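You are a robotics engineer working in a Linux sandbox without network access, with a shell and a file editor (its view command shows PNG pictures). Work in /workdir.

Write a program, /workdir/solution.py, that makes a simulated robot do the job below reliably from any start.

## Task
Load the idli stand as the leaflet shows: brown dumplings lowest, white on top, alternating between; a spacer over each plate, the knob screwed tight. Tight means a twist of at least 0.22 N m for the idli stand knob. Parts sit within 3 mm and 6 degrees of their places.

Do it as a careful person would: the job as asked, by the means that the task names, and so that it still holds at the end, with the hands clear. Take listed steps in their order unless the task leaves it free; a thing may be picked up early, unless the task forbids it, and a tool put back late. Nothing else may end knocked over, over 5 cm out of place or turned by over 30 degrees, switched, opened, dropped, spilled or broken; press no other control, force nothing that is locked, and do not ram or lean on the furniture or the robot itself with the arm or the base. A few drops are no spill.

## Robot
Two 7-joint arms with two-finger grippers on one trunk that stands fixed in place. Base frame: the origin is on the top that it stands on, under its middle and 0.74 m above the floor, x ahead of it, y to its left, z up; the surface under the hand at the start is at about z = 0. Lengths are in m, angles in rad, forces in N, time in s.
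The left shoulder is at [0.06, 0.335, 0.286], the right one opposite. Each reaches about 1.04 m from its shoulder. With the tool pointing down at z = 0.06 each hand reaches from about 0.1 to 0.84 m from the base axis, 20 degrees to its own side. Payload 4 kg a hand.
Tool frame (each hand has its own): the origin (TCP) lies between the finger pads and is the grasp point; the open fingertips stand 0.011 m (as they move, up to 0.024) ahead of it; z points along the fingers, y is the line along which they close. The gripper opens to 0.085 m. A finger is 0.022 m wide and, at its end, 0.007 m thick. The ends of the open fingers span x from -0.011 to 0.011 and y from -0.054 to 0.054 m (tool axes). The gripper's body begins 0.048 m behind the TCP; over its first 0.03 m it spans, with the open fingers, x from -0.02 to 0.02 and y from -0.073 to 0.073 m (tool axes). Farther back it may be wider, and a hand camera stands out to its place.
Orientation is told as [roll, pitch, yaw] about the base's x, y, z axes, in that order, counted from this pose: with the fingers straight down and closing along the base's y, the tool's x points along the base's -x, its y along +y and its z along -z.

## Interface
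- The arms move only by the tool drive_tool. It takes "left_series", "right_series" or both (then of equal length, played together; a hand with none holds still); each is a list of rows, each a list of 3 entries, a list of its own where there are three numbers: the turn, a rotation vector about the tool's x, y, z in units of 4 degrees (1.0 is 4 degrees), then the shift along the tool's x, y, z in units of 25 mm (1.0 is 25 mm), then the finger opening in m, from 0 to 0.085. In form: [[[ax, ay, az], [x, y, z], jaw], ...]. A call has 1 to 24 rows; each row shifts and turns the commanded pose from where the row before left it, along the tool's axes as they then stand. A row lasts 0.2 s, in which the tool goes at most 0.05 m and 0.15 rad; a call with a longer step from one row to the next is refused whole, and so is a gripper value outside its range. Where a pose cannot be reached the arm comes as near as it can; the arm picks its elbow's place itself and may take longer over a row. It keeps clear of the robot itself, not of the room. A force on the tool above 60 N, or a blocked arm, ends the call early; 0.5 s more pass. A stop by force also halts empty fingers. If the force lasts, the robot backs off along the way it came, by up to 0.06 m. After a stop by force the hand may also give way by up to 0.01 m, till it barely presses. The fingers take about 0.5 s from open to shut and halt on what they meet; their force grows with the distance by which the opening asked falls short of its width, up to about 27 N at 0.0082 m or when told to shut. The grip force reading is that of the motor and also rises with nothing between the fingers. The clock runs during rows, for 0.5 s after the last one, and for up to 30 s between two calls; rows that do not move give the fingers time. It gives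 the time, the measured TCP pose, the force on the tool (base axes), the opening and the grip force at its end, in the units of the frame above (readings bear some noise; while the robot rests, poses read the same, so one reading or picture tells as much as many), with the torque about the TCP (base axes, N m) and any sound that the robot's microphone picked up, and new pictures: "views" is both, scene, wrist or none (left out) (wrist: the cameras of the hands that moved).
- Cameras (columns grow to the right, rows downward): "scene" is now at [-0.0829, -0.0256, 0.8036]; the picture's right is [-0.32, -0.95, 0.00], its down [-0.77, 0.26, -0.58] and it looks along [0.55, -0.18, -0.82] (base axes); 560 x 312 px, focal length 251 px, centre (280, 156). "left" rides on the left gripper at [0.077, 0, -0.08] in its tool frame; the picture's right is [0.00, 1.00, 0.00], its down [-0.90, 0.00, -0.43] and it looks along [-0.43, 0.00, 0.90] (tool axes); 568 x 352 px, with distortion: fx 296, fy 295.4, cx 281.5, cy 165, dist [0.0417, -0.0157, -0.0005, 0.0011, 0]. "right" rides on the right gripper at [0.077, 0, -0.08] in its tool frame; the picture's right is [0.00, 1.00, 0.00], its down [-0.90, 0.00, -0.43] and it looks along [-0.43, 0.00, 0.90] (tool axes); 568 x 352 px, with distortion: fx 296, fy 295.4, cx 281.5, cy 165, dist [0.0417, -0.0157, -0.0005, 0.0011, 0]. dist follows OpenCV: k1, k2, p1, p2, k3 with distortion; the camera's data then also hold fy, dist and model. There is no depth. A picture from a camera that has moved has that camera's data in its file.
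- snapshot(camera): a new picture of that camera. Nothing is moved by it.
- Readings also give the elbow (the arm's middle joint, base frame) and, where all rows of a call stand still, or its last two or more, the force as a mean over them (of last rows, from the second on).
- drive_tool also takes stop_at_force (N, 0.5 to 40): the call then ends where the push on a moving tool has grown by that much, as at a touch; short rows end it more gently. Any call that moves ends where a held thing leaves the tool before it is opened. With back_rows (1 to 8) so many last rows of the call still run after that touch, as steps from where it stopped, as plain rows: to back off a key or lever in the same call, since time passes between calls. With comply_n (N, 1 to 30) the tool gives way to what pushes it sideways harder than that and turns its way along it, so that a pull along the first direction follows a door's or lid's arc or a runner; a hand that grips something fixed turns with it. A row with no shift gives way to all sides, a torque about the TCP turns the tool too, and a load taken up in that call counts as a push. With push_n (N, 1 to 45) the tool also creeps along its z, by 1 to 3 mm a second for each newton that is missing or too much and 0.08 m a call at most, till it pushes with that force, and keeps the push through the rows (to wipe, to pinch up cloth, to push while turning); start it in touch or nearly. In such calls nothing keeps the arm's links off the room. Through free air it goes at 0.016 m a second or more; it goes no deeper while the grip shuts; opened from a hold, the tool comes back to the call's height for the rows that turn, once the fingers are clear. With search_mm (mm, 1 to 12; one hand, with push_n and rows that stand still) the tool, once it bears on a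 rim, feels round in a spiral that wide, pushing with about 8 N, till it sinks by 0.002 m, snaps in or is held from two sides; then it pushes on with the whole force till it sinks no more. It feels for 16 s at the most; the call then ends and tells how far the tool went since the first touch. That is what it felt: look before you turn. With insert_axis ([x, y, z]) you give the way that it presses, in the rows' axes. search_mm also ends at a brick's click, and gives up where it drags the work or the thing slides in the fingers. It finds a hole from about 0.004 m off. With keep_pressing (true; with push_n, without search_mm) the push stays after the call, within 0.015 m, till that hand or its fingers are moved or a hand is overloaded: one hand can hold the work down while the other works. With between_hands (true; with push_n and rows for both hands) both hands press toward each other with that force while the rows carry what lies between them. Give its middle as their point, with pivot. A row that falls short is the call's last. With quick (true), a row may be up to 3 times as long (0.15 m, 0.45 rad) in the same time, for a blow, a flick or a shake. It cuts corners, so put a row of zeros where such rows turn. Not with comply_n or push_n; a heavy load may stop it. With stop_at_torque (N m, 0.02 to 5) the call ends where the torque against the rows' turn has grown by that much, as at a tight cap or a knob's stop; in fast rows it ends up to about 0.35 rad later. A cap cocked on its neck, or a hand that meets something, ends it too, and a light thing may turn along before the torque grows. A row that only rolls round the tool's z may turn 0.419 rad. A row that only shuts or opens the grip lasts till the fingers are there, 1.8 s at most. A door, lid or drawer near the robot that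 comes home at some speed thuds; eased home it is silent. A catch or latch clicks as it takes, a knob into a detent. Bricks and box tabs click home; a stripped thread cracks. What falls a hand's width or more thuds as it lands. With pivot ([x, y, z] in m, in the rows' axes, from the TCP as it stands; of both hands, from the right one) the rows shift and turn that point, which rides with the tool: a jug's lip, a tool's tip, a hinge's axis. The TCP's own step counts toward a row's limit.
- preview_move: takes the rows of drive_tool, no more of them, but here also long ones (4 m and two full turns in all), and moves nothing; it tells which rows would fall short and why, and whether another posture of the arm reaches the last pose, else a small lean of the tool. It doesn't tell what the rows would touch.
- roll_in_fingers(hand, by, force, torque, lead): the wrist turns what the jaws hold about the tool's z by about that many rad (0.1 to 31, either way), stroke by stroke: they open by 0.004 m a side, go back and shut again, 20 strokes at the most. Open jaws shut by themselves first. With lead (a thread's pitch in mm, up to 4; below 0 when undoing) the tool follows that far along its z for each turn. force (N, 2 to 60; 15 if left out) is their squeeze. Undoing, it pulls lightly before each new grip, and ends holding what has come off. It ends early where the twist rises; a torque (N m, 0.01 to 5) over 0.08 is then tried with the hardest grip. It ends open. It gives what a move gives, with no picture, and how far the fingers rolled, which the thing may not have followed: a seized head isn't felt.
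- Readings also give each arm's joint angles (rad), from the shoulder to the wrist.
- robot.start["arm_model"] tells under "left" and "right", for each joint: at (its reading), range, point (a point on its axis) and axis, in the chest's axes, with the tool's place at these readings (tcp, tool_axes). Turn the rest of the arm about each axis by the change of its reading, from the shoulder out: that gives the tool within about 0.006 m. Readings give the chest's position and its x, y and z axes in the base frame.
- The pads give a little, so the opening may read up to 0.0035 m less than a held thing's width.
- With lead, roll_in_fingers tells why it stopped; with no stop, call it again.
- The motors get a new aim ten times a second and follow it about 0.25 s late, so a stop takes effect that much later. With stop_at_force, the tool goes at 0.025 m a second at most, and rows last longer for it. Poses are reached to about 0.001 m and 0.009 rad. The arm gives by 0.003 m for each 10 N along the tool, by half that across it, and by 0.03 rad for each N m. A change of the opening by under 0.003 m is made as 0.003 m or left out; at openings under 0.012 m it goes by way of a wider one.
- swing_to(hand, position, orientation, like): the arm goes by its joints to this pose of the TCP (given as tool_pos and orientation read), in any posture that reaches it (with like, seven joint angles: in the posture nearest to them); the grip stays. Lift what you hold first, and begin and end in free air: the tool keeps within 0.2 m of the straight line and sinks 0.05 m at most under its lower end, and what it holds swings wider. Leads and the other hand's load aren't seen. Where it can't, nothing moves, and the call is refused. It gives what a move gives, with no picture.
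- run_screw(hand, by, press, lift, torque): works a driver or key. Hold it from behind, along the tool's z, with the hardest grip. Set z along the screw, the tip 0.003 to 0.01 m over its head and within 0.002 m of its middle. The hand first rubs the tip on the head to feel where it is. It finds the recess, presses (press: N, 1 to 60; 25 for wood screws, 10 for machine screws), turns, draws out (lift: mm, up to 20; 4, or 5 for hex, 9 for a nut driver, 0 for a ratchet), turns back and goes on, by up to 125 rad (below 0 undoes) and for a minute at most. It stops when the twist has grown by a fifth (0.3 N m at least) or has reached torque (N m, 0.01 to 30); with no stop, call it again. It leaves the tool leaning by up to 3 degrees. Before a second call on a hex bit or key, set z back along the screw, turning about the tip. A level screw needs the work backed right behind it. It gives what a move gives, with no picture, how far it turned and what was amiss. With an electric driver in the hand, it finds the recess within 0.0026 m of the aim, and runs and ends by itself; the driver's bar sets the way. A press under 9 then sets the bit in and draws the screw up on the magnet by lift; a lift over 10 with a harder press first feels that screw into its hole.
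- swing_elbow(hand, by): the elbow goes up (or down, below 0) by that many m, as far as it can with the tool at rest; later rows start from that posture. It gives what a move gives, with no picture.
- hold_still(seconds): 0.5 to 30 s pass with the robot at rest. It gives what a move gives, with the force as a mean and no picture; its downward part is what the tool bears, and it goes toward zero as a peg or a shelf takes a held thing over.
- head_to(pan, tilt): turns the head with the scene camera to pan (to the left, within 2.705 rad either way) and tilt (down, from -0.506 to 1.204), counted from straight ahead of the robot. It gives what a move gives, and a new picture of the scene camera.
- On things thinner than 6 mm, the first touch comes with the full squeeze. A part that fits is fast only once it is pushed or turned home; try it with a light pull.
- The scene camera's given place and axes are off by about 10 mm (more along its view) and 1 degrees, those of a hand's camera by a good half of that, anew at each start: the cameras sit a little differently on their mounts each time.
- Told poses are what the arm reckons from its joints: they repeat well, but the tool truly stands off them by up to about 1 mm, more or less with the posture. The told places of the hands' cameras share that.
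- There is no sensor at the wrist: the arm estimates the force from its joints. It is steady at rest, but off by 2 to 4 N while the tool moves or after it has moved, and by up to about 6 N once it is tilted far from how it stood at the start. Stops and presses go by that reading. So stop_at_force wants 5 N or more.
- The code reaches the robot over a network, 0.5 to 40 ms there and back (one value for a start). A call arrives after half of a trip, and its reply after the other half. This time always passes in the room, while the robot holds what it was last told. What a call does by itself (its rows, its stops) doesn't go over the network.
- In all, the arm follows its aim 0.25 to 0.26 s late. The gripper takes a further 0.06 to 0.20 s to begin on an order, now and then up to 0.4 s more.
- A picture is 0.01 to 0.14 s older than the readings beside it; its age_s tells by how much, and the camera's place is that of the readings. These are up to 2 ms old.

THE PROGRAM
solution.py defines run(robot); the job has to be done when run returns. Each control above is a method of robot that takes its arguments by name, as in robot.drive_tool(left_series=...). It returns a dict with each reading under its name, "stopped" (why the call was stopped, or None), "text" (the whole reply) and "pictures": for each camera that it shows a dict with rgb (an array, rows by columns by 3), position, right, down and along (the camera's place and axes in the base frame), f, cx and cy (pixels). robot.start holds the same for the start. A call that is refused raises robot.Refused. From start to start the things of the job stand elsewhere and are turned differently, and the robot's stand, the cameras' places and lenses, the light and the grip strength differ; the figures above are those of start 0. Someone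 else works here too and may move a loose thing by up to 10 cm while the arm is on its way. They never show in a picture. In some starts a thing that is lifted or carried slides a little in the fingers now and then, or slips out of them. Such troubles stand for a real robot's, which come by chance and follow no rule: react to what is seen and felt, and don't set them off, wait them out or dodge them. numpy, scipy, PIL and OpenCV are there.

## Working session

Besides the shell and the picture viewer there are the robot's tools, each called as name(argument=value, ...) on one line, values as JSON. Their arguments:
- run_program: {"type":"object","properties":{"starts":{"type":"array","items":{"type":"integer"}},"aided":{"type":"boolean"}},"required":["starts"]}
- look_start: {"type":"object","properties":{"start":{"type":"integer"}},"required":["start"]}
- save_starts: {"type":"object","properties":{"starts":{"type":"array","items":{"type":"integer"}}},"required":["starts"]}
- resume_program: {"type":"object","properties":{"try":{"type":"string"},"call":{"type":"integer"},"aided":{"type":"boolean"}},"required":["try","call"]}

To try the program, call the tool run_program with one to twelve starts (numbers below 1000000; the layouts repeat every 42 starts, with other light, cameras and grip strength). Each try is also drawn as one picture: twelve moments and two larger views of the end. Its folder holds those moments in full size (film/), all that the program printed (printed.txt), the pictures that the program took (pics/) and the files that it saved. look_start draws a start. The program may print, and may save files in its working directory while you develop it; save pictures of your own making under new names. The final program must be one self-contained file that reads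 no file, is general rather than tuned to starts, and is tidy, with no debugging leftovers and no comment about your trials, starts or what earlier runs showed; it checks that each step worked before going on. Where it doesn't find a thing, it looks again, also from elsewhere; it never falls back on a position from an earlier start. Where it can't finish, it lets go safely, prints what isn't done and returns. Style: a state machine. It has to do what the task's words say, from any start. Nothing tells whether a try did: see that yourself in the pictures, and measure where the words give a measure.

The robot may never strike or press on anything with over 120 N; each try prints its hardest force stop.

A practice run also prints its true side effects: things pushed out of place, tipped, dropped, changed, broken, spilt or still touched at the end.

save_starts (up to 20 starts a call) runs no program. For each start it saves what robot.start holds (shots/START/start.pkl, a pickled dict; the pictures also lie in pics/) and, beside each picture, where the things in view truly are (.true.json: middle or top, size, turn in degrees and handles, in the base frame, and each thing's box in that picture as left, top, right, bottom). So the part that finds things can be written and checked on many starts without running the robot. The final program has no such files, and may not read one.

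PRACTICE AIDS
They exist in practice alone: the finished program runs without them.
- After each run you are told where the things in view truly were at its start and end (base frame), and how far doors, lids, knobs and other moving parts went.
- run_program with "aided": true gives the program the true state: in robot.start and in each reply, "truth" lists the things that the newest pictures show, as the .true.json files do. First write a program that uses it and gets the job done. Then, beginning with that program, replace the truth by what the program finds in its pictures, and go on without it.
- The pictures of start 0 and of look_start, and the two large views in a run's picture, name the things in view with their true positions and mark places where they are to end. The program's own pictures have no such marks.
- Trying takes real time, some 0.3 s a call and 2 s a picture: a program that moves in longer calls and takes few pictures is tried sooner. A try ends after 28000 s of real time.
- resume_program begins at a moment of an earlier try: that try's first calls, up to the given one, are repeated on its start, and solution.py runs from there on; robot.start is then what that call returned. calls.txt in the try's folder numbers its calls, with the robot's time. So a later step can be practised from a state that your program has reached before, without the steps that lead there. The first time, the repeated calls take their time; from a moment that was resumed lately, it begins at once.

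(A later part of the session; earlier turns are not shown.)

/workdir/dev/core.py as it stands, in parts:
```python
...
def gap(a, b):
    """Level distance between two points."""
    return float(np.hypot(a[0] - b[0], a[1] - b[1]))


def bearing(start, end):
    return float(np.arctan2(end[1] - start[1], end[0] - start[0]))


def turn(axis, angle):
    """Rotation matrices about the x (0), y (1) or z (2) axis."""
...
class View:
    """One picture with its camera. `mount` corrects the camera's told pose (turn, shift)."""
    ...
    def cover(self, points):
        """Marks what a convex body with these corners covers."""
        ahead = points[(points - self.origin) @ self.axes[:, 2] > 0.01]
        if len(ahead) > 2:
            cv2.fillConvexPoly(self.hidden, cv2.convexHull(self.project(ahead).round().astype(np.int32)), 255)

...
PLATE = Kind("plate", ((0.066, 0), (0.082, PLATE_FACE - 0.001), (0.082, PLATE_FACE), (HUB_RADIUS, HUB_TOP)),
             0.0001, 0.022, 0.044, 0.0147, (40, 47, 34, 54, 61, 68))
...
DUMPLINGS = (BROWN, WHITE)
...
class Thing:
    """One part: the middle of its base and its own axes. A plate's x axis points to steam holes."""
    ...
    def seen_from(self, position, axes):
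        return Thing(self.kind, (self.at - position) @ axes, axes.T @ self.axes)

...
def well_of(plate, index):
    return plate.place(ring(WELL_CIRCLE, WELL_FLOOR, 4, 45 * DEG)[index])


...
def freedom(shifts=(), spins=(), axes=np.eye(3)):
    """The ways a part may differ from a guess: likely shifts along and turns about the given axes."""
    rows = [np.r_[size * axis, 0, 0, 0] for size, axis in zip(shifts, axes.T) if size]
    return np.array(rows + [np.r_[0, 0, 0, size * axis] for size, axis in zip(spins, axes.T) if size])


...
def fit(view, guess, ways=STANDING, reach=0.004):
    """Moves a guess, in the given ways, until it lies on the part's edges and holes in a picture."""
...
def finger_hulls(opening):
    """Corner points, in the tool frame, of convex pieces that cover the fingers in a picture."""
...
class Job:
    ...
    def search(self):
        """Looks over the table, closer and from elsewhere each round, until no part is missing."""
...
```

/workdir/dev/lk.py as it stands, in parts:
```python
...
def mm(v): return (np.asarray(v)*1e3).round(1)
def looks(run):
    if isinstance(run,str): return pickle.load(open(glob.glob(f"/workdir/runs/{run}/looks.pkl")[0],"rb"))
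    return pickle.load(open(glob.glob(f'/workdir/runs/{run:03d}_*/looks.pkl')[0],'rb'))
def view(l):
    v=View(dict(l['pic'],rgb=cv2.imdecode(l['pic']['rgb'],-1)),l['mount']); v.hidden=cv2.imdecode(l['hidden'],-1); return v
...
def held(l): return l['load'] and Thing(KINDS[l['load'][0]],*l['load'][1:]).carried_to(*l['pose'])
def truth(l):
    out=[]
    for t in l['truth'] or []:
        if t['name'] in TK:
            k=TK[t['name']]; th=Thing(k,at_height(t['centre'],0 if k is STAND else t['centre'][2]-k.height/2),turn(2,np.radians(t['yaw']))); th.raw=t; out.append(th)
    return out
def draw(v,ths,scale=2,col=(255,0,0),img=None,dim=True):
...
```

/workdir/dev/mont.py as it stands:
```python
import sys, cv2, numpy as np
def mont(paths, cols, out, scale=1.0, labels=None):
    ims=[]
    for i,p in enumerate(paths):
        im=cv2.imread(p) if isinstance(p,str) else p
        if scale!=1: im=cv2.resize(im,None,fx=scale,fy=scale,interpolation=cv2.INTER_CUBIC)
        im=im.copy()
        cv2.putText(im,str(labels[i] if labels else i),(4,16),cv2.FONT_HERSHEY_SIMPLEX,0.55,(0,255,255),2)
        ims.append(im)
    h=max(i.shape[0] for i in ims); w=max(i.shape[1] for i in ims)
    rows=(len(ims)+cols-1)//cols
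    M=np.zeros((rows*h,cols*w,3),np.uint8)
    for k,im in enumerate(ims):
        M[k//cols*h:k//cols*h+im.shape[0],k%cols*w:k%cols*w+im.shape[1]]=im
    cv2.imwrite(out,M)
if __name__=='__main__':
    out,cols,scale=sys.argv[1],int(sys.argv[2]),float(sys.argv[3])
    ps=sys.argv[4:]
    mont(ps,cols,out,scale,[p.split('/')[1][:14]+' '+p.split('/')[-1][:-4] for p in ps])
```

```bash
cd /workdir; tail -32 runs/055_start68/log.txt | cut -c1-230; echo; grep -n "TROUBLE" runs/055_start6[79]/log.txt | cut -c1-260; grep -n "INWELL 2.[3-9]" -B8 runs/055_start67/log.txt | cut -c1-200
```

```text
   load 93 True before [0.  0.2 0. ] tilt0/0 after [ 0.1 -0.  -0.4] tilt0/0 w 0.0333 1.7
carry [511] looks 93-93 t839 r684 top err [-0.   0.9 -0. ] yaw-0.0 tilt0/0
   seen off [-0.4 -0.4] 0.6 sup 1.00 shown 0.92 pleats 0.44
check [520] looks 95-95 t845 r690 goal-truth [ 0.8  1.1 -0.5] tilt0/0 top [-0.2  0.9 -0. ] yaw0.0 tilt0/0 INWELL 1.0
choose [521] looks 96-95 t845 r693 #17 white dumpling left lean 10/10 cost 3.1 from [149.5 -88.6   4. ] to [ 583.6 -123.1  112. ] -> PICK
   part err [-340.6   44.3 -107.5] tilt0/0
   hold 0.0333 1.5
   load 97 True before [ 49.9 -40.9  81.1] tilt0/0 after [ 50.4 -41.5  79.8] tilt0/0 w 0.0333 1.8
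carry [533] looks 97-97 t874 r706 top err [-0.2  0.6 -0. ] yaw0.1 tilt0/0
   seen off [-1.2 -0.5] 1.3 sup 1.00 shown 0.96 pleats 0.51
check [543] looks 99-99 t882 r713 goal-truth [11.1 34.3 43.5] tilt0/0 top [ 0.3  0.2 -0. ] yaw0.1 tilt0/0
choose [544] looks 100-99 t882 r714 #18 knob right lean 0/0 cost 0.9 from [425.2 125.3   0. ] to [ 538.3 -127.8  154. ] -> PICK
   part err n/a
   hold 0.0352 33.5
   load 101 True before n/a after n/a w 0.0347 33.3
carry [553] looks 101-101 t902 r724 top err [-1.  -0.4 -0. ] yaw-0.4 tilt0/0
     * 563 drive_tool stopped in row 3 (right hand): the force on the tool changed by as much as   [ 539.8 -129.9  198.2] F [-0.5, -2.7, 0.7] Tz -0.05 w 0.0355 33.9
screw [556] looks 102-102 t922 r745 2nd top err [-5.6  3.6 -0. ] yaw10.8 tilt0/0
   hold 0.0355 33.5
   hold 0.0355 33.6
   hold 0.0352 33.8
   hold 0.0355 34.0
   hold 0.0355 33.2
   hold 0.0355 34.3
   hold 0.0355 33.4
     * 617 drive_tool stopped in row 17 (right hand): the torque grew by the amount asked; the co  [ 540.1 -128.9  188. ] F [-0.3, 1.0, 1.3] Tz -0.16 w 0.0352 33.8
   hold 0.0355 33.5
     * 622 drive_tool stopped in row 6 (right hand): the torque grew by the amount asked; the com  [ 537.6 -128.1  188.4] F [1.1, 1.4, 0.5] Tz -0.07 w 0.0355 33.8
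tighten [567] looks 103-102 t1074 r878 
check [625] looks 103-103 t1074 r879 goal-truth n/a top [-1.2 -0.9 -0. ] yaw0.3 tilt0/0
choose [626] looks 104-103 t1074 r879 #19 knob right lean 0/0 cost 0.9 from [426.1 120.8   0. ] to [ 538.3 -127.8  154. ] -> FINISH
finish [626] looks 104-103 t1077 r880 

runs/055_start67/log.txt:93:carry [297] looks 47-46 TROUBLE the left arm's swing was stopped (stopped (left hand): the held thing left the tool; the commanded pose is now the measured one) [('brown dumpling', [397.0, -12.0, 0.5], 135)]
runs/055_start67/log.txt:118:carry [386] looks 63-63 TROUBLE the brown dumpling does not sit in the fingers as it did []
runs/055_start67/log.txt:121:check [397] looks 65-68 TROUBLE brown dumpling of tier 2 is not seen in its place []
runs/055_start67/log.txt:179:pick [565] looks 98-98 TROUBLE the spacer slipped []
runs/055_start67/log.txt:238:carry [717] looks 128-127 TROUBLE the left arm's swing was stopped (stopped (left hand): the held thing left the tool; the commanded pose is now the measured one) []
runs/055_start69/log.txt:8:pick [42] looks 13-13 TROUBLE the fingers did not shut on the knob []
runs/055_start69/log.txt:11:pick [51] looks 14-14 TROUBLE the way down to the knob has to be planned anew []
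runs/055_start69/log.txt:86:carry [257] looks 48-47 TROUBLE the right arm's swing was stopped (stopped (right hand): the held thing left the tool; the commanded pose is now the measured one) [('spacer', [408.0, -149.0, 2.0], 90)]
runs/055_start69/log.txt:95:pick [272] looks 53-53 TROUBLE the fingers did not shut on the spacer [('spacer', [408.0, -150.0, 2.0], 90)]
runs/055_start69/log.txt:175:carry [507] looks 91-91 TROUBLE the white dumpling does not sit in the fingers as it did [('spacer', [414.0, -44.0, 136.0], 180)]
runs/055_start69/log.txt:178:check [523] looks 93-96 TROUBLE white dumpling of tier 3 is not seen in its place [('spacer', [414.0, -44.0, 136.0], 180)]
runs/055_start69/log.txt:197:pick [585] looks 118-118 TROUBLE the white dumpling is not where it was [('spacer', [414.0, -44.0, 136.0], 180)]
runs/055_start69/log.txt:204:pick [602] looks 124-124 TROUBLE the white dumpling is not where it was [('spacer', [414.0, -44.0, 136.0], 180)]
140-check [458] looks 80-80 t767 r603 goal-truth [ 0.2 -0.1 -0.5] tilt0/0 top [-0.2 -0.   0. ] yaw-0.5 tilt0/0 INWELL 0.6
141-choose [459] looks 81-80 t767 r605 #10 brown dumpling left lean 10/10 cost 3.0 from [  58.2 -140.3    0. ] to [364.8  72.4  68. ] -> PICK
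142-   part err [ 0.2  0.4 -0.5] tilt0/0
143-     * 467 drive_tool stopped in row 8 (left hand): the held thing left the tool; the commanded p  [  58.1 -139.1   31.8] F [-0.4, -0.4, 2.7] Tz 0.13 w 0.0344 0.0
144-   hold 0.0348 0.1
145-   load 82 True before [-0.2 -0.  -0.5] tilt0/0 after [-0.2 -0.7 -1. ] tilt0/0 w 0.0348 0.9
146-carry [470] looks 82-82 t788 r615 top err [-0.3 -0.2  0. ] yaw-0.5 tilt0/0
147-   seen off [-1.1  0.6] 1.2 sup 1.00 shown 1.00 pleats 0.41
148:check [480] looks 84-84 t797 r621 goal-truth [ 1.9 -1.7 -0.5] tilt0/0 top [-0.2 -0.1  0. ] yaw-0.4 tilt0/0 INWELL 2.9
149-choose [481] looks 85-84 t797 r624 #11 white dumpling left lean 0/0 cost 2.8 from [ 438.6 -107.     4. ] to [404.4 123.9  68. ] -> PICK
150-   part err [ -2.9 125.7  -0.5] tilt0/0
151-   hold 0.0344 0.6
152-   load 86 True before [ 91.5  12.4 124.2] tilt0/0 after [ 91.7  12.  124. ] tilt0/0 w 0.0344 1.1
153-carry [491] looks 86-86 t815 r637 top err [-0.4  0.1  0. ] yaw-0.4 tilt0/0
154-   seen off [ 0.3 -0.2] 0.4 sup 1.00 shown 1.00 pleats 0.30
155:check [499] looks 88-88 t823 r643 goal-truth [ 1.8 -1.6 -0.5] tilt0/0 top [-0.3 -0.   0. ] yaw-0.4 tilt0/0 INWELL 2.9
```

```bash
cd /workdir; cat dev/sm.py dev/lk.py dev/dry.py dev/ed.py; ls runs | tail -20; ls shots
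```

```text
import sys,glob,re
for f in sorted(glob.glob(f'/workdir/runs/{sys.argv[1]}*/log.txt')):
    s=open(f).read(); W=[float(x) for x in re.findall(r'INWELL (\S+)',s)]
    t=[float(x) for x in re.findall(r'goal-truth .*? tilt\d+/(\S+)',s)]
    n={k:len(re.findall(rf'^{k} ',s,re.M)) for k in('search','inspect','calibrate','locate','put_back')}
    print(f.split('/')[3],'inwell',len(W),'max',max(W,default=0),'mean %.1f'%(sum(W)/max(len(W),1)),'tilt',max(t,default=0),{k:v for k,v in n.items() if v},'dabs',len(re.findall(r'force on the tool changed',s)),'scatter',re.findall(r'scatter (\S+)',s))
import pickle, sys, glob
sys.path.insert(0,'/workdir/dev')
from core import *
from mont import mont
np.set_printoptions(precision=1,suppress=True,linewidth=200)
KINDS={k.name:k for k in (PLATE,SPACER,KNOB,BROWN,WHITE,STAND)}
TK={'idli stand foot':STAND,'idli plate':PLATE,'brass spacer':SPACER,'ragi dumpling':BROWN,'rice dumpling':WHITE}
def mm(v): return (np.asarray(v)*1e3).round(1)
def looks(run):
    if isinstance(run,str): return pickle.load(open(glob.glob(f"/workdir/runs/{run}/looks.pkl")[0],"rb"))
    return pickle.load(open(glob.glob(f'/workdir/runs/{run:03d}_*/looks.pkl')[0],'rb'))
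def view(l):
    v=View(dict(l['pic'],rgb=cv2.imdecode(l['pic']['rgb'],-1)),l['mount']); v.hidden=cv2.imdecode(l['hidden'],-1); return v
def things(l): return [Thing(KINDS[n],a,x) for n,a,x,s in l['things']]
def held(l): return l['load'] and Thing(KINDS[l['load'][0]],*l['load'][1:]).carried_to(*l['pose'])
def truth(l):
    out=[]
    for t in l['truth'] or []:
        if t['name'] in TK:
            k=TK[t['name']]; th=Thing(k,at_height(t['centre'],0 if k is STAND else t['centre'][2]-k.height/2),turn(2,np.radians(t['yaw']))); th.raw=t; out.append(th)
    return out
def draw(v,ths,scale=2,col=(255,0,0),img=None,dim=True):
    if img is None:
        img=v.rgb.copy()
        if dim: img[v.hidden>0]=(img[v.hidden>0]*0.75).astype(np.uint8)
        img=cv2.resize(img,None,fx=scale,fy=scale,interpolation=cv2.INTER_CUBIC)
    for t in ths:
        if t is None: continue
        p,n=outline(v,t)
        for q in (v.project(t.place(p))+0.5)*scale-0.5: cv2.circle(img,tuple(np.round(q).astype(int).tolist()),1,col,-1)
        if t.kind is PLATE:
            for q in (v.project(t.place(STEAM_HOLES))+0.5)*scale-0.5: cv2.circle(img,tuple(np.round(q).astype(int).tolist()),5,col,1)
    return img
def show(ls,idx,out='/workdir/dev/m1.png',cols=2,scale=1.4,marks=True):
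    ims=[]
    for i in idx:
        l=ls[i]; v=view(l)
        im=draw(v,(things(l)+[held(l)]) if marks else [],scale,dim=marks)
        cv2.putText(im,f"{i} {l['state']} #{l['done']}",(5,18),0,0.6,(0,0,255),2); ims.append(im)
    while len(ims)%cols: ims.append(np.zeros_like(ims[0]))
    cv2.imwrite(out,np.vstack([np.hstack(ims[i:i+cols]) for i in range(0,len(ims),cols)])[...,::-1])
def desc(s):
    return s and f"{s.thing.kind.name} at {mm(s.thing.at)} yaw {s.thing.yaw/DEG:.1f} tilt {s.thing.tilt/DEG:.1f} shown {s.shown:.2f} sup {s.support:.2f} holes {len(s.holes)} in {[round(x,2) for x in s.inside.values()]} dl {s.contrast('light'):.2f} dw {s.contrast('warmth'):.2f}"
if __name__=='__main__':
    ls=looks(int(sys.argv[1]) if sys.argv[1].isdigit() else sys.argv[1]); idx=[int(a) for a in sys.argv[2:] if a.isdigit()]
    show(ls,idx,cols=min(len(idx),2 if len(idx)<5 else 3),scale=1.4 if len(idx)<5 else 1,marks='raw' not in sys.argv)
import sys,time,os
os.environ['OMP_NUM_THREADS']='1'; os.environ['OPENBLAS_NUM_THREADS']='1'
sys.path.insert(0,'/workdir/dev'); os.chdir('/workdir/dev')
from lay import *
np.set_printoptions(precision=3,suppress=True,linewidth=200)
class FH(Hand):
    def __init__(s,side,arm,j): s.side=side; s.arm=arm; s.j=j; s.load=None; s.mount=np.zeros(6); s.w=0.085; s.swings=0
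    joints=property(lambda s:s.j); pose=property(lambda s:s.arm.forward(s.j)[:2]); width=property(lambda s:s.w)
    def swing(s,j): s.j=j; s.swings+=1
def cached(s):
    f=f'/tmp/lay{s}.pkl'
    if not os.path.exists(f):
        st,W=world(s); pickle.dump(({k:st[k] for k in('arm_model','chest position')},[(p.centre,p.heading,p.size) for p in(W.table,W.leaflet,W.tray)],[(t.kind.name,t.at,t.axes) for t in W.loose+[W.stand]]),open(f,'wb'))
    st,P,T=pickle.load(open(f,'rb')); W=World({h:Arm(st,h) for h in SIDES}); K={k.name:k for k in(PLATE,SPACER,KNOB,BROWN,WHITE,STAND)}
    W.table,W.leaflet,W.tray=[Patch(*p) for p in P]; T=[Thing(K[n],a,x) for n,a,x in T]; W.stand=T[-1]; W.loose=T[:-1]
    W.choose_parking()
    D=[t for t in W.loose if t.kind in DUMPLINGS]
    P=W.tray.local([t.at for t in D])[:,:2]; G=np.c_[(np.round(P[:,0]/0.0685-0.5)+0.5),np.round(P[:,1]/0.0685)]*0.0685
    W.tray.centre=W.tray.world(np.r_[(P-G).mean(0)+0.003,0])
    for x in (-1.5,-0.5,0.5,1.5):
        for y in (-1,0,1):
            p=W.tray.world((x*0.0685,y*0.0685,0.004))
            if all(gap(p,t.at)>0.035 for t in D): W.loose.append(Thing(BROWN if W.lacking(BROWN)>0 else WHITE,p))
    rng=np.random.default_rng(s); made=[]
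    for k in (PLATE,SPACER,KNOB):
        while W.lacking(k)>0:
            t=Thing(k,W.stand.at.copy()); S=np.array(W.free_spots(t,t.at,40)); S=S[W.table.local(S)[:,1]<0.15]; t.at=S[rng.integers(len(S))]; W.loose.append(t); made.append(k.name)
    return W,made
def mk(s):
    W,made=cached(s); return fake(W),made
def fake(W):
    job=Job.__new__(Job)
    class R: pass
    job.rig=R(); job.rig.hands={h:FH(h,W.arms[h],W.parked[h]) for h in SIDES}
    job.world=W; job.hand=job.rig.hands['right']; job.plan=None; job.done=job.tries=job.fumbles=job.troubles=0; job.hints=[]; job.cut_off=[]; job.forget=lambda p:None; job.written_off=99; job.unsure=job.astray=job.tight=False
    return job
def dry(s,verbose=False):
    job,made=mk(s); W=job.world; t0=time.time(); out=[]; worst=0; sides=''
    while job.done<len(RECIPE) and job.tries<3 and len(out)<8:
        try:
            t1=time.time(); job.choose(); p=job.plan
            if verbose: print(job.done,p.part.kind.name,p.side,round(p.pick_lean/DEG),round(p.cost,1),p.part.at,p.goal.at,round(time.time()-t1,1))
            job.travel(p.side,p.pick_joints); h=job.hand
            pos,ax=h.pose; h.load=p.part.seen_from(pos-W.hover(p.part),ax); h.w=p.part.kind.width
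            if p.part is W.stand: W.stand.at=p.goal.at; out.append('stand'); h.load=None; h.w=.085; h.j=p.place_joints; continue
            W.loose.remove(p.part)
            try: job.travel(p.side,p.place_joints)
            except Trouble: W.loose.append(p.part); raise
            finally: h.load=None; h.w=0.085
            worst=max(worst,p.cost); sides+=p.side[0]
            if job.building(): W.stack.append(p.goal); job.done+=1; job.tries=0
            else: W.loose.append(p.goal); out.append(f'stage#{job.done}:{p.part.kind.name[:5]}')
        except Trouble as e: job.tries+=1; out.append(f'!#{job.done}:{str(e)[:14]}')
    print(s,'OK ' if job.done==len(RECIPE) else 'FAIL',f'{time.time()-t0:.0f}s worst {worst:.1f} sw {sum(h.swings for h in job.rig.hands.values())}',sides,W.stand.at[:2],*out,made or '',flush=True)
if __name__=='__main__':
    A=[int(a) for a in sys.argv[1:] if a.isdigit()]
    if 'v' in sys.argv: dry(A[0],True)
    else:
        from multiprocessing import Pool
        with Pool(2) as P: P.map(dry,A or range(30),1)
def sub(path, old, new):
    path='/workdir/src/'+path if '/' not in path else path
    s=open(path).read(); assert s.count(old)==1,(path,old,s.count(old)); open(path,'w').write(s.replace(old,new))
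def between(path, first, last, new):
    path='/workdir/src/'+path if '/' not in path else path
    s=open(path).read(); assert s.count(first)==1,(first,s.count(first)); a=s.index(first); b=s.index(last,a) if last else len(s)
    open(path,'w').write(s[:a]+new+s[b:])
A,B,D,E,T,F,G,W,K,J='a_head.py b_arm.py d_view.py e_room.py f_things.py f_when_seen.py g_plan.py h_world.py k_rig.py m_job.py'.split()
047_start50
048_start14
049_start14
050_start19
051_start19
052_start19
053_start14
054_start19
055_start47
055_start57
055_start58
055_start60
055_start62
055_start63
055_start64
055_start66
055_start67
055_start68
055_start69
055_start70
0
1
10
11
12
13
14
15
16
17
18
19
2
20
21
22
23
24
25
26
27
28
29
3
4
46
5
50
53
6
7
8
9
```

```bash
cd /workdir; ls runs/055_start68; sed -n 553,575p runs/055_start68/calls.txt | cut -c1-260; cat > dev/u1.py <<'E'
from lk import *
ls=looks('055_start68')
for i in (0,5,20,50,95,99,100,101,102,103):
    l=ls[i]
    print(i,l['state'],l['side'],mm(l['pose'][0]),[(t['name'][:10],mm(t['centre']).tolist(),t['yaw']) for t in l['truth'] or [] if 'stand' in t['name'] or 'knob' in t['name'] or ('plate' in t['name'] and t['centre'][2]>0.1)])
    if l['load']: print('    load',l['load'][0],mm(l['load'][1]), mm(held(l).at))
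E
cd dev; ./py u1.py
```

```text
calls.txt
film
film.png
log.txt
looks.pkl
pics
printed.txt
solution.py
553 899.5 s drive_tool
554 901.5 s swing_to
555 902.2 s drive_tool
556 902.2 s snapshot
557 905.5 s drive_tool
558 905.6 s snapshot
559 906.8 s drive_tool
560 907.5 s drive_tool
561 908.2 s drive_tool
562 909.0 s drive_tool
563 910.0 s drive_tool
564 911.3 s drive_tool
565 920.3 s drive_tool
566 921.0 s drive_tool
567 921.7 s drive_tool
568 922.4 s drive_tool
569 924.2 s drive_tool
570 929.3 s drive_tool
571 930.0 s drive_tool
572 930.8 s drive_tool
573 931.9 s drive_tool
574 942.5 s drive_tool
575 943.2 s drive_tool
0 survey left [ 486.2 -220.1  318.4] [('idli stand', [538.0, -128.0, 81.0], -85.0)]
5 calibrate left [687.6  78.5 169.5] [('idli stand', [538.0, -128.0, 81.0], -85.0)]
20 search left [181.5 -97.5 198.8] [('idli stand', [538.0, -128.0, 81.0], -85.0)]
50 fill left [569.3 -92.  126.2] [('idli stand', [538.0, -128.0, 81.0], -85.0)]
    load brown dumpling [-3.9  0.  32.5] [569.6 -93.9  93.5]
95 check left [ 540.5 -172.4  220.7] [('idli stand', [538.0, -128.0, 81.0], -85.0), ('idli plate', [538.0, -128.0, 123.0], -40.0)]
99 check left [ 581.7 -122.8  221.7] [('idli stand', [538.0, -128.0, 81.0], -85.0), ('idli plate', [538.0, -128.0, 123.0], -40.0)]
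100 pick right [424.8 125.3 120.4] [('idli stand', [538.0, -128.0, 81.0], -85.0), ('idli plate', [538.0, -128.0, 123.0], -40.0)]
101 carry right [ 538.2 -128.   254.9] [('idli stand', [538.0, -128.0, 81.0], -85.0), ('idli plate', [538.0, -128.0, 123.0], -40.0)]
    load knob [-0.4  0.  30.2] [ 537.6 -128.   224.7]
102 screw right [ 538.  -128.   255.1] [('idli stand', [538.0, -128.0, 81.0], -85.0), ('idli plate', [538.0, -128.0, 123.0], -40.0)]
    load knob [ 2.8  0.2 29.6] [ 535.3 -128.3  225.5]
103 check right [ 537.1 -128.1  258.6] [('idli stand', [539.0, -128.0, 81.0], -117.0), ('idli plate', [539.0, -128.0, 123.0], -74.0)]
```

```bash
cd /workdir/dev; cat > u2.py <<'E'
from lk import *
import os
def closeup(l):
    v=View(dict(l['pic'],rgb=cv2.imdecode(l['pic']['rgb'],-1)),l['mount']); p,a=l['pose']
    for piece in finger_hulls(l['width']): v.cover(p+piece@a.T)
    return v
ims=[]
for f in sorted(glob.glob('/workdir/runs/0[45][2-9]_*/looks.pkl')):
    run=f.split('/')[3]
    try: ls=looks(run)
    except Exception: continue
    for i,l in enumerate(ls):
        if l['load'] and l['load'][0]=='knob' and l['state']=='carry' and l['done']==18:
            h=held(l); along=turn(2,bearing((0,0),l['pose'][1][:,1])); out=[]
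            for sh in ((0.002,0.002),(0.0007,0.004),(0.004,0.006)):
                s=fit(closeup(l),h,freedom((0.0005,*sh),(),along),0.003)
                s2=fit(closeup(l),h,freedom((0.0005,*sh),(),along),0.008)
                out.append(' '.join(f"{mm(q.thing.seen_from(*l['pose']).at-l['load'][1])[[0,2]]}{q.support:.2f}" if q else 'None' for q in (s,s2)))
            print(run,i,' | '.join(out))
E
./py u2.py
```

```text
042_start1 101 [-0.   0.3]1.00 [-0.2  0.5]1.00 | [-0.1  0.4]1.00 [-0.6  0.8]1.00 | [-0.1  0.5]1.00 [-1.   1.1]0.97
042_start1 104 [-0.5 -1.6]0.75 [-0.4 -1.6]0.75 | [-0.  -2.1]0.75 [ 0. -2.]0.75 | [ 0.4 -2.4]0.74 [ 0.3 -2.4]0.74
042_start10 106 [-0.3 -1.2]0.83 [-0.3 -1.2]0.83 | [-0.  -1.6]0.83 [-0.  -1.6]0.83 | [-0.1 -1.6]0.83 [-0.  -1.6]0.82
042_start7 132 [ 0.3 -0.8]0.82 [ 0.3 -0.8]0.83 | [ 0.2 -0.6]0.83 [ 0.2 -0.6]0.83 | [ 0.8 -1.4]0.81 [ 0.8 -1.4]0.82
042_start9 136 [ 0.  -1.1]0.88 [-0.1 -1. ]1.00 | [-0.2 -0.9]0.84 [-0.2 -0.9]0.96 | [ 4.8 -7. ]1.00 [ 5.  -7.4]1.00
042_start9 139 [-0.9 -1.8]0.75 [-0.8 -2. ]0.82 | [-0.2 -2.7]0.79 [-0.1 -2.7]0.82 | [-0.7 -2.1]0.75 [-0.5 -2.3]0.82
043_start42 113 [ 0.6 -0.7]0.78 [ 0.6 -0.7]0.81 | [ 0.2 -0.3]0.78 [ 0.2 -0.1]0.76 | [ 1.1 -1.3]0.78 [ 1.2 -1.4]0.81
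043_start44 86 [0.1 0.2]1.00 [0.1 0.2]1.00 | [0.  0.2]1.00 [0.  0.2]1.00 | [0.  0.2]1.00 [0.  0.2]1.00
043_start44 97 [-0.4 -1.4]0.81 [-0.4 -1.4]0.75 | [-0.1 -1.8]0.81 [-0.  -1.8]0.75 | [-0.1 -1.7]0.81 [-0.  -1.9]0.74
043_start45 108 [-0.  -1.3]1.00 [-0.  -1.2]1.00 | [-0.2 -0.9]1.00 [-0.2 -0.9]1.00 | [ 4.7 -7.6]1.00 [ 4.7 -7.7]1.00
043_start45 111 [-0.  -1.8]0.81 [-0.  -1.8]0.78 | [ 0.1 -1.9]0.81 [ 0.1 -2. ]0.78 | [ 1.2 -3.2]0.81 [ 1.2 -3.1]0.78
043_start45 113 [ 0.6 -0.2]1.00 [ 0.6 -0.3]0.96 | [0.2 0.2]1.00 [0.2 0.2]0.96 | [ 0.9 -0.6]0.96 [ 0.9 -0.6]0.96
043_start48 103 [-0.7 -1.9]0.77 [-0.6 -2. ]0.76 | [-0.1 -2.5]0.76 [-0.1 -2.5]0.76 | [-0.4 -2.3]0.76 [-0.4 -2.3]0.76
043_start53 110 [-0.2 -0.6]0.81 [-0.1 -0.6]0.85 | [-0.  -0.8]0.81 [ 0.  -0.8]0.85 | [ 0.1 -0.9]0.81 [ 0.2 -1. ]0.85
043_start54 131 [0.6 1.2]1.00 [0.3 1.3]1.00 | [1.  0.5]1.00 [0.6 0.9]1.00 | [0.  1.7]1.00 [-0.3  2.1]0.97
043_start54 142 [ 0.5 -0.5]0.86 [ 0.5 -0.6]0.86 | [ 0.2 -0.2]0.86 [ 0.2 -0.2]0.86 | [ 0.9 -1.1]0.86 [ 1.  -1.1]0.89
043_start54 144 [ 0.3 -0.3]1.00 [ 0.3 -0.3]1.00 | [ 0.1 -0.1]1.00 [ 0.1 -0.1]1.00 | [ 0.5 -0.5]1.00 [ 0.5 -0.6]1.00
047_start13 116 [ 0.7 -0.8]0.74 [ 1.1 -0.3]0.78 | [ 0.2 -0.4]0.75 [ 0.2 -0.4]0.75 | [ 1.8 -1.8]0.74 [ 0.9 -1.2]0.74
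047_start13 118 [0.3 0.2]0.75 [0.2 0.2]0.72 | [0.1 0.4]0.75 [0.1 0.4]0.75 | [ 3.8 -2.4]0.78 [0.3 0.2]0.75
047_start14 103 [-0.  -1.3]1.00 [-0.  -1.3]1.00 | [-0.2 -1. ]1.00 [-0.2 -1. ]1.00 | [ 5.2 -8. ]1.00 [ 5.2 -8. ]1.00
047_start14 106 [ 0.5 -0.4]0.79 [ 1.  -0.6]0.75 | [ 0.2 -0.1]0.79 [0.2 0. ]0.75 | [ 1.2 -1.1]0.75 [ 1.8 -1.5]0.75
047_start14 108 [ 0.8 -0.9]0.89 [ 0.8 -0.9]0.89 | [ 0.2 -0.3]0.90 [ 0.2 -0.3]0.90 | [ 2.4 -2.7]0.93 [ 2.2 -2.5]0.89
047_start14 110 [-0.4 -3.5]0.88 [-0.  -3.8]0.85 | [ 0.  -3.9]0.88 [ 0.  -3.9]0.88 | [ 0.2 -4.1]0.88 [ 0.2 -4.1]0.88
047_start14 117 [ 0.1 -1.5]0.77 [ 0.1 -1.5]0.77 | [ 0.1 -1.6]0.77 [ 0.1 -1.6]0.77 | [ 2.8 -4.6]0.77 [ 2.8 -4.6]0.77
047_start17 101 [-1.3 -1.3]0.79 [-1.1 -1.4]0.75 | [-0.2 -2.3]0.76 [-0.3 -2.3]0.76 | [-1.1 -1.4]0.79 [-0.9 -1.5]0.76
047_start23 90 [ 0.6 -0.6]0.89 [ 0.6 -0.6]0.89 | [ 0.1 -0. ]0.90 [ 0.1 -0. ]0.89 | [ 1.5 -2.5]0.74 [ 2.4 -3.2]0.74
047_start29 123 [ 0.1 -1.4]0.78 [ 0.2 -1.5]0.81 | [ 0.1 -1.5]0.74 [ 0.1 -1.5]0.78 | [ 1.  -2.4]0.81 [ 0.9 -2.4]0.81
047_start46 110 [-1.2 -0.6]0.86 [-1.2 -0.6]0.86 | [-0.4 -1.6]0.86 [-0.4 -1.6]0.86 | [-1.3 -0.6]0.86 [-1.3 -0.6]0.86
047_start50 139 [ 0.2 -1.6]0.79 [ 0.2 -1.6]0.79 | [ 0.1 -1.6]0.79 [ 0.1 -1.6]0.79 | [ 0.7 -2.2]0.79 [ 0.7 -2.2]0.79
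054_start19 2 [ 0.1 -1.2]0.77 [ 0.1 -1.2]0.76 | [ 0.1 -1.2]0.77 [ 0.1 -1.2]0.76 | [ 3.1 -4.5]0.76 [ 3.1 -4.5]0.76
055_start47 136 [-0.5  1.3]1.00 [-0.5  1.3]1.00 | [-0.5  1.3]1.00 [-0.5  1.3]1.00 | [-1.1  1.9]1.00 [-2.2  2.7]1.00
055_start47 139 [-0.2 -1.4]0.75 [-0.2 -1.3]0.74 | [ 0.  -1.5]0.74 [ 0.  -1.5]0.75 | [ 0.2 -1.7]0.74 [ 0.2 -1.8]0.74
055_start57 105 [-0.5 -0.1]1.00 [-0.5 -0.1]1.00 | [-0.1 -0.5]1.00 [-0.1 -0.5]1.00 | [-0.6 -0. ]1.00 [-0.6  0. ]1.00
055_start57 108 [ 0.4 -0.8]0.75 [ 0.4 -0.8]0.79 | [ 0.2 -0.6]0.75 [ 0.2 -0.6]0.79 | [ 0.9 -1.4]0.79 [ 1.4 -1.7]0.75
055_start58 107 [-0.5 -0.9]0.75 [-0.3 -1. ]0.75 | [-0.1 -1.3]0.75 [-0.  -1.3]0.75 | [-0.2 -1.2]0.75 [-0.  -1.3]0.75
055_start60 99 [-0.9  0.3]1.00 [-1.1  0.4]1.00 | [-1.   0.5]1.00 [-1.5  0.8]1.00 | [-1.2  0.7]1.00 [-1.8  1.1]1.00
055_start60 102 [-0.8 -0.2]1.00 [-0.8 -0.2]1.00 | [-0.2 -0.8]1.00 [-0.2 -0.8]1.00 | [-0.9 -0.1]1.00 [-0.9 -0.1]1.00
055_start60 105 [ 0.7 -0.4]0.81 [ 0.7 -0.4]0.78 | [0.1 0.2]0.78 [0.1 0.3]0.82 | [ 3.4 -3.5]0.81 [ 4. -4.]0.77
055_start62 95 [ 0.  -1.2]0.83 [ 0.1 -1.2]0.83 | [ 0.1 -1.3]0.83 [ 0.1 -1.3]0.83 | [ 0.6 -1.9]0.82 [ 0.6 -1.9]0.86
055_start63 98 [-0.1  0.4]1.00 [-0.3  0.5]0.97 | [-0.2  0.5]1.00 [-0.5  0.7]0.97 | [-0.3  0.5]1.00 [-0.6  0.8]0.97
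055_start63 109 [-0.2 -0.9]0.83 [-0.2 -0.9]0.83 | [-0.  -1.2]0.83 [-0.  -1.2]0.83 | [ 0.  -1.3]0.82 [ 0.  -1.2]0.82
055_start66 154 [0.4 0.4]1.00 [0.4 0.4]1.00 | [-0.   0.9]1.00 [-0.   0.9]1.00 | [0.3 0.5]1.00 [0.3 0.5]1.00
055_start66 157 [ 0.3 -0.5]0.85 [ 0.5 -0.6]0.81 | [ 0.1 -0.3]0.85 [ 0.2 -0.2]0.81 | [ 0.9 -1.1]0.81 [ 1.  -1.1]0.81
055_start67 152 [-0.9 -2.1]0.83 [-0.9 -2.1]0.83 | [-0.2 -2.9]0.83 [-0.2 -2.9]0.83 | [-0.5 -2.5]0.83 [-0.6 -2.5]0.83
055_start68 101 [ 3.2 -0.6]0.65 [0.7 5.7]0.86 | [0.6 1.9]0.52 [0.2 6.4]0.83 | [ 4.4 -2. ]0.65 [0.6 5.9]0.86
055_start69 151 [-0.1 -1.5]0.89 [ 0.7 -2.9]0.64 | [ 0.1 -1.7]0.89 [ 0.2 -2.3]0.68 | [ 0.3 -2. ]0.89 [ 3.1 -5.9]0.79
055_start70 135 [ 0.3 -1.8]0.82 [ 0.5 -2. ]0.85 | [ 0.2 -1.7]0.82 [ 0.2 -1.7]0.85 | [ 3.5 -4.9]0.92 [ 3.1 -4.6]0.85
```

```bash
cd /workdir/dev; cat > u3.py <<'E'
from lk import *
ls=looks('055_start67')
ims=[]
for i in (84,88):
    l=ls[i]; v=view(l); T=truth(l); P=[t for t in T if t.kind is PLATE and abs(t.at[2]-0.066)<0.004][0]
    print(i,l['side'],mm(P.at),P.raw['yaw'],[(t.kind.name[:5],mm(t.at).tolist(),round(min(gap(t.at,well_of(P,k)) for k in range(4))*1e3,1)) for t in T if t.kind in DUMPLINGS and abs(t.at[2]-0.068)<0.004])
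    D=[t for t in T if t.kind in DUMPLINGS and abs(t.at[2]-0.068)<0.004]
    im=draw(v,[Thing(d.kind,min((well_of(P,k) for k in range(4)),key=lambda w:gap(w,d.at))) for d in D],2.5,(0,255,0),dim=False)
    im=draw(v,D,2.5,(255,0,0),img=im)
    ims.append(im[100:750,300:1200])
cv2.imwrite('m1.png',np.hstack(ims)[...,::-1])
E
./py u3.py
```

```text
84 left [359. 118.  66.] 143.0 [('brown', [353.0, 164.0, 68.5], 0.6), ('brown', [363.0, 74.0, 68.5], 2.9), ('white', [313.0, 112.0, 68.5], 0.6)]
88 left [359. 118.  66.] 143.0 [('brown', [353.0, 164.0, 68.5], 0.6), ('brown', [363.0, 74.0, 68.5], 2.9), ('white', [313.0, 112.0, 68.5], 0.6)]
```

View /workdir/dev/m1.png

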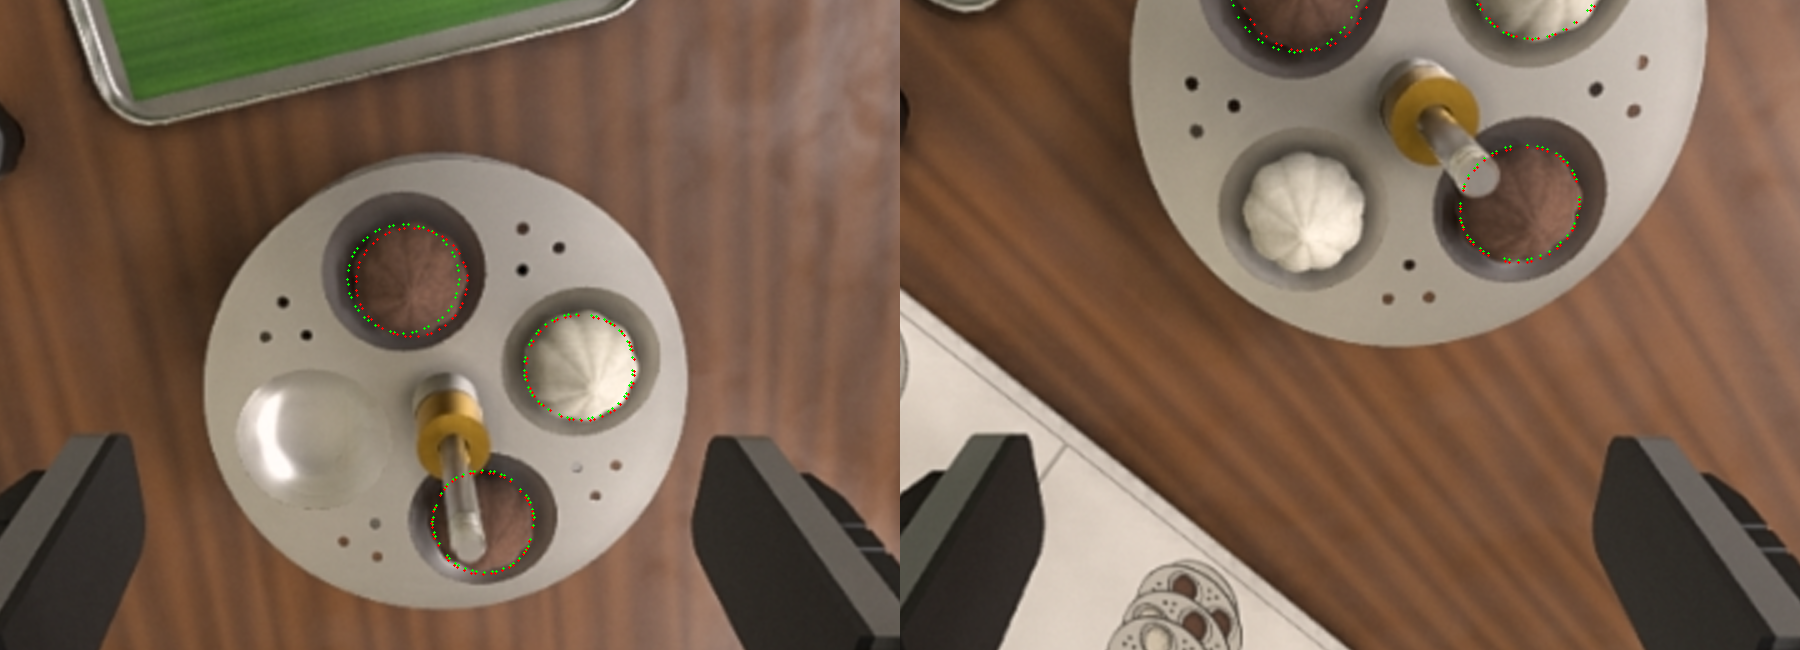

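```bash
cd /workdir/dev; cat > u4.py <<'E'
import glob,re,numpy as np
rows=[]
for f in sorted(glob.glob('/workdir/runs/0[45]*/log.txt')):
    L=open(f).read().split('\n'); kind=None; stopped=False; lean=None
    for i,x in enumerate(L):
        m=re.match(r'choose .*#(\d+) (\w+) dumpling (\w+) lean (\S+)/',x)
        if m: kind=m[2]; lean=int(m[4]); stopped=False; hold=None
        if 'left the tool' in x: stopped=True
        if x.startswith('   hold'): hold=x.split()[1:]
        m=re.match(r'   seen off \[\s*(\S+)\s+(\S+)\s*\] (\S+)',x)
        if m and 'INWELL' in L[i+1]:
            g=re.search(r'goal-truth \[\s*(\S+)\s+(\S+)',L[i+1]); t=re.search(r'top \[\s*(\S+)\s+(\S+)',L[i+1])
            rows.append((f.split('/')[3],kind,lean,stopped,float(m[3]),float(L[i+1].split('INWELL')[1]),hold))
for k in('brown','white'):
    R=[r for r in rows if r[1]==k]; s=np.array([r[4] for r in R]); w=np.array([r[5] for r in R])
    print(k,len(R),'seen',np.percentile(s,[50,80,90,95,99,100]).round(1),'true',np.percentile(w,[50,80,90,95,99,100]).round(1))
for r in rows:
    if r[4]>1.6 or r[5]>1.9: print(r)
print([ (r[4],r[5]) for r in rows if r[3]])
E
./py u4.py
```

```text
brown 163 seen [0.8 1.2 1.5 1.7 2.1 7.5] true [0.8 1.4 1.8 2.  2.5 3.2]
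white 95 seen [0.7 1.1 1.3 1.4 1.8 2.1] true [0.9 1.4 1.7 1.8 2.3 2.9]
('043_start42', 'brown', 10, False, 1.7, 2.3, ['0.0344', '0.5'])
('043_start44', 'white', 10, False, 2.1, 1.4, ['0.0328', '1.4'])
('043_start50', 'brown', 0, False, 1.7, 1.8, ['0.0345', '0.1'])
('043_start50', 'brown', 10, False, 1.7, 1.7, ['0.0345', '0.6'])
('043_start50', 'brown', -30, False, 1.7, 0.7, ['0.0316', '3.0'])
('043_start53', 'brown', 30, False, 1.9, 1.4, ['0.0343', '0.6'])
('043_start53', 'brown', 20, False, 2.1, 3.2, ['0.0328', '1.6'])
('043_start53', 'brown', 10, False, 2.2, 1.4, ['0.0341', '1.5'])
('043_start54', 'brown', 10, True, 7.5, 0.6, ['0.0335', '1.2'])
('047_start13', 'brown', 10, False, 1.5, 2.2, ['0.0339', '1.3'])
('047_start14', 'brown', 10, False, 1.4, 2.0, ['0.0344', '1.2'])
('047_start14', 'brown', 10, False, 1.8, 1.8, ['0.0344', '1.5'])
('047_start23', 'brown', 10, True, 1.5, 2.2, ['0.0353', '1.2'])
('047_start29', 'white', -30, False, 1.8, 2.3, None)
('055_start47', 'brown', 10, False, 1.4, 2.2, ['0.0336', '1.7'])
('055_start58', 'brown', -10, True, 1.7, 1.1, ['0.0316', '1.1'])
('055_start67', 'brown', 10, True, 1.2, 2.9, ['0.0348', '0.1'])
('055_start67', 'white', 0, False, 0.4, 2.9, ['0.0344', '0.6'])
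('055_start68', 'brown', 10, False, 1.1, 2.0, ['0.0347', '0.3'])
('055_start69', 'brown', 20, False, 1.5, 2.1, ['0.0325', '1.8'])
[(1.1, 0.2), (0.4, 0.7), (0.7, 0.8), (0.3, 0.7), (0.9, 0.8), (0.8, 0.6), (0.6, 1.1), (0.6, 0.6), (0.9, 1.1), (0.9, 0.9), (0.4, 0.4), (0.8, 0.8), (0.5, 0.9), (1.1, 0.7), (1.1, 1.0), (0.4, 0.4), (7.5, 0.6), (0.5, 0.6), (0.4, 0.6), (0.5, 1.4), (0.7, 0.8), (0.7, 1.1), (1.1, 1.2), (1.0, 1.9), (0.2, 0.9), (1.1, 1.6), (0.9, 0.6), (0.2, 0.4), (1.5, 2.2), (0.7, 0.8), (0.3, 0.7), (1.2, 1.9), (0.4, 0.5), (0.8, 0.4), (1.5, 1.1), (0.7, 0.4), (0.2, 1.7), (0.5, 0.6), (1.1, 0.8), (1.4, 1.4), (0.7, 1.4), (0.8, 1.5), (0.9, 1.7), (1.4, 1.4), (0.7, 0.8), (0.3, 0.5), (1.7, 1.1), (0.4, 0.7), (0.3, 1.2), (0.9, 0.8), (0.8, 0.4), (0.5, 0.6), (1.3, 0.7), (1.3, 0.8), (0.8, 1.1), (0.2, 0.8), (0.1, 0.9), (1.0, 0.2), (0.9, 0.8), (0.5, 1.4), (0.3, 0.7), (1.0, 1.4), (1.1, 0.9), (0.5, 0.9), (0.6, 0.7), (0.6, 1.1), (0.8, 1.7), (1.4, 1.8), (0.3, 0.8), (1.4, 1.7), (1.2, 2.9), (1.6, 0.8), (0.6, 0.8), (0.2, 0.8), (1.2, 1.6), (0.3, 0.7), (0.9, 0.7), (0.5, 0.8), (0.6, 0.3), (0.4, 0.3), (0.8, 1.1), (1.0, 1.1)]
```

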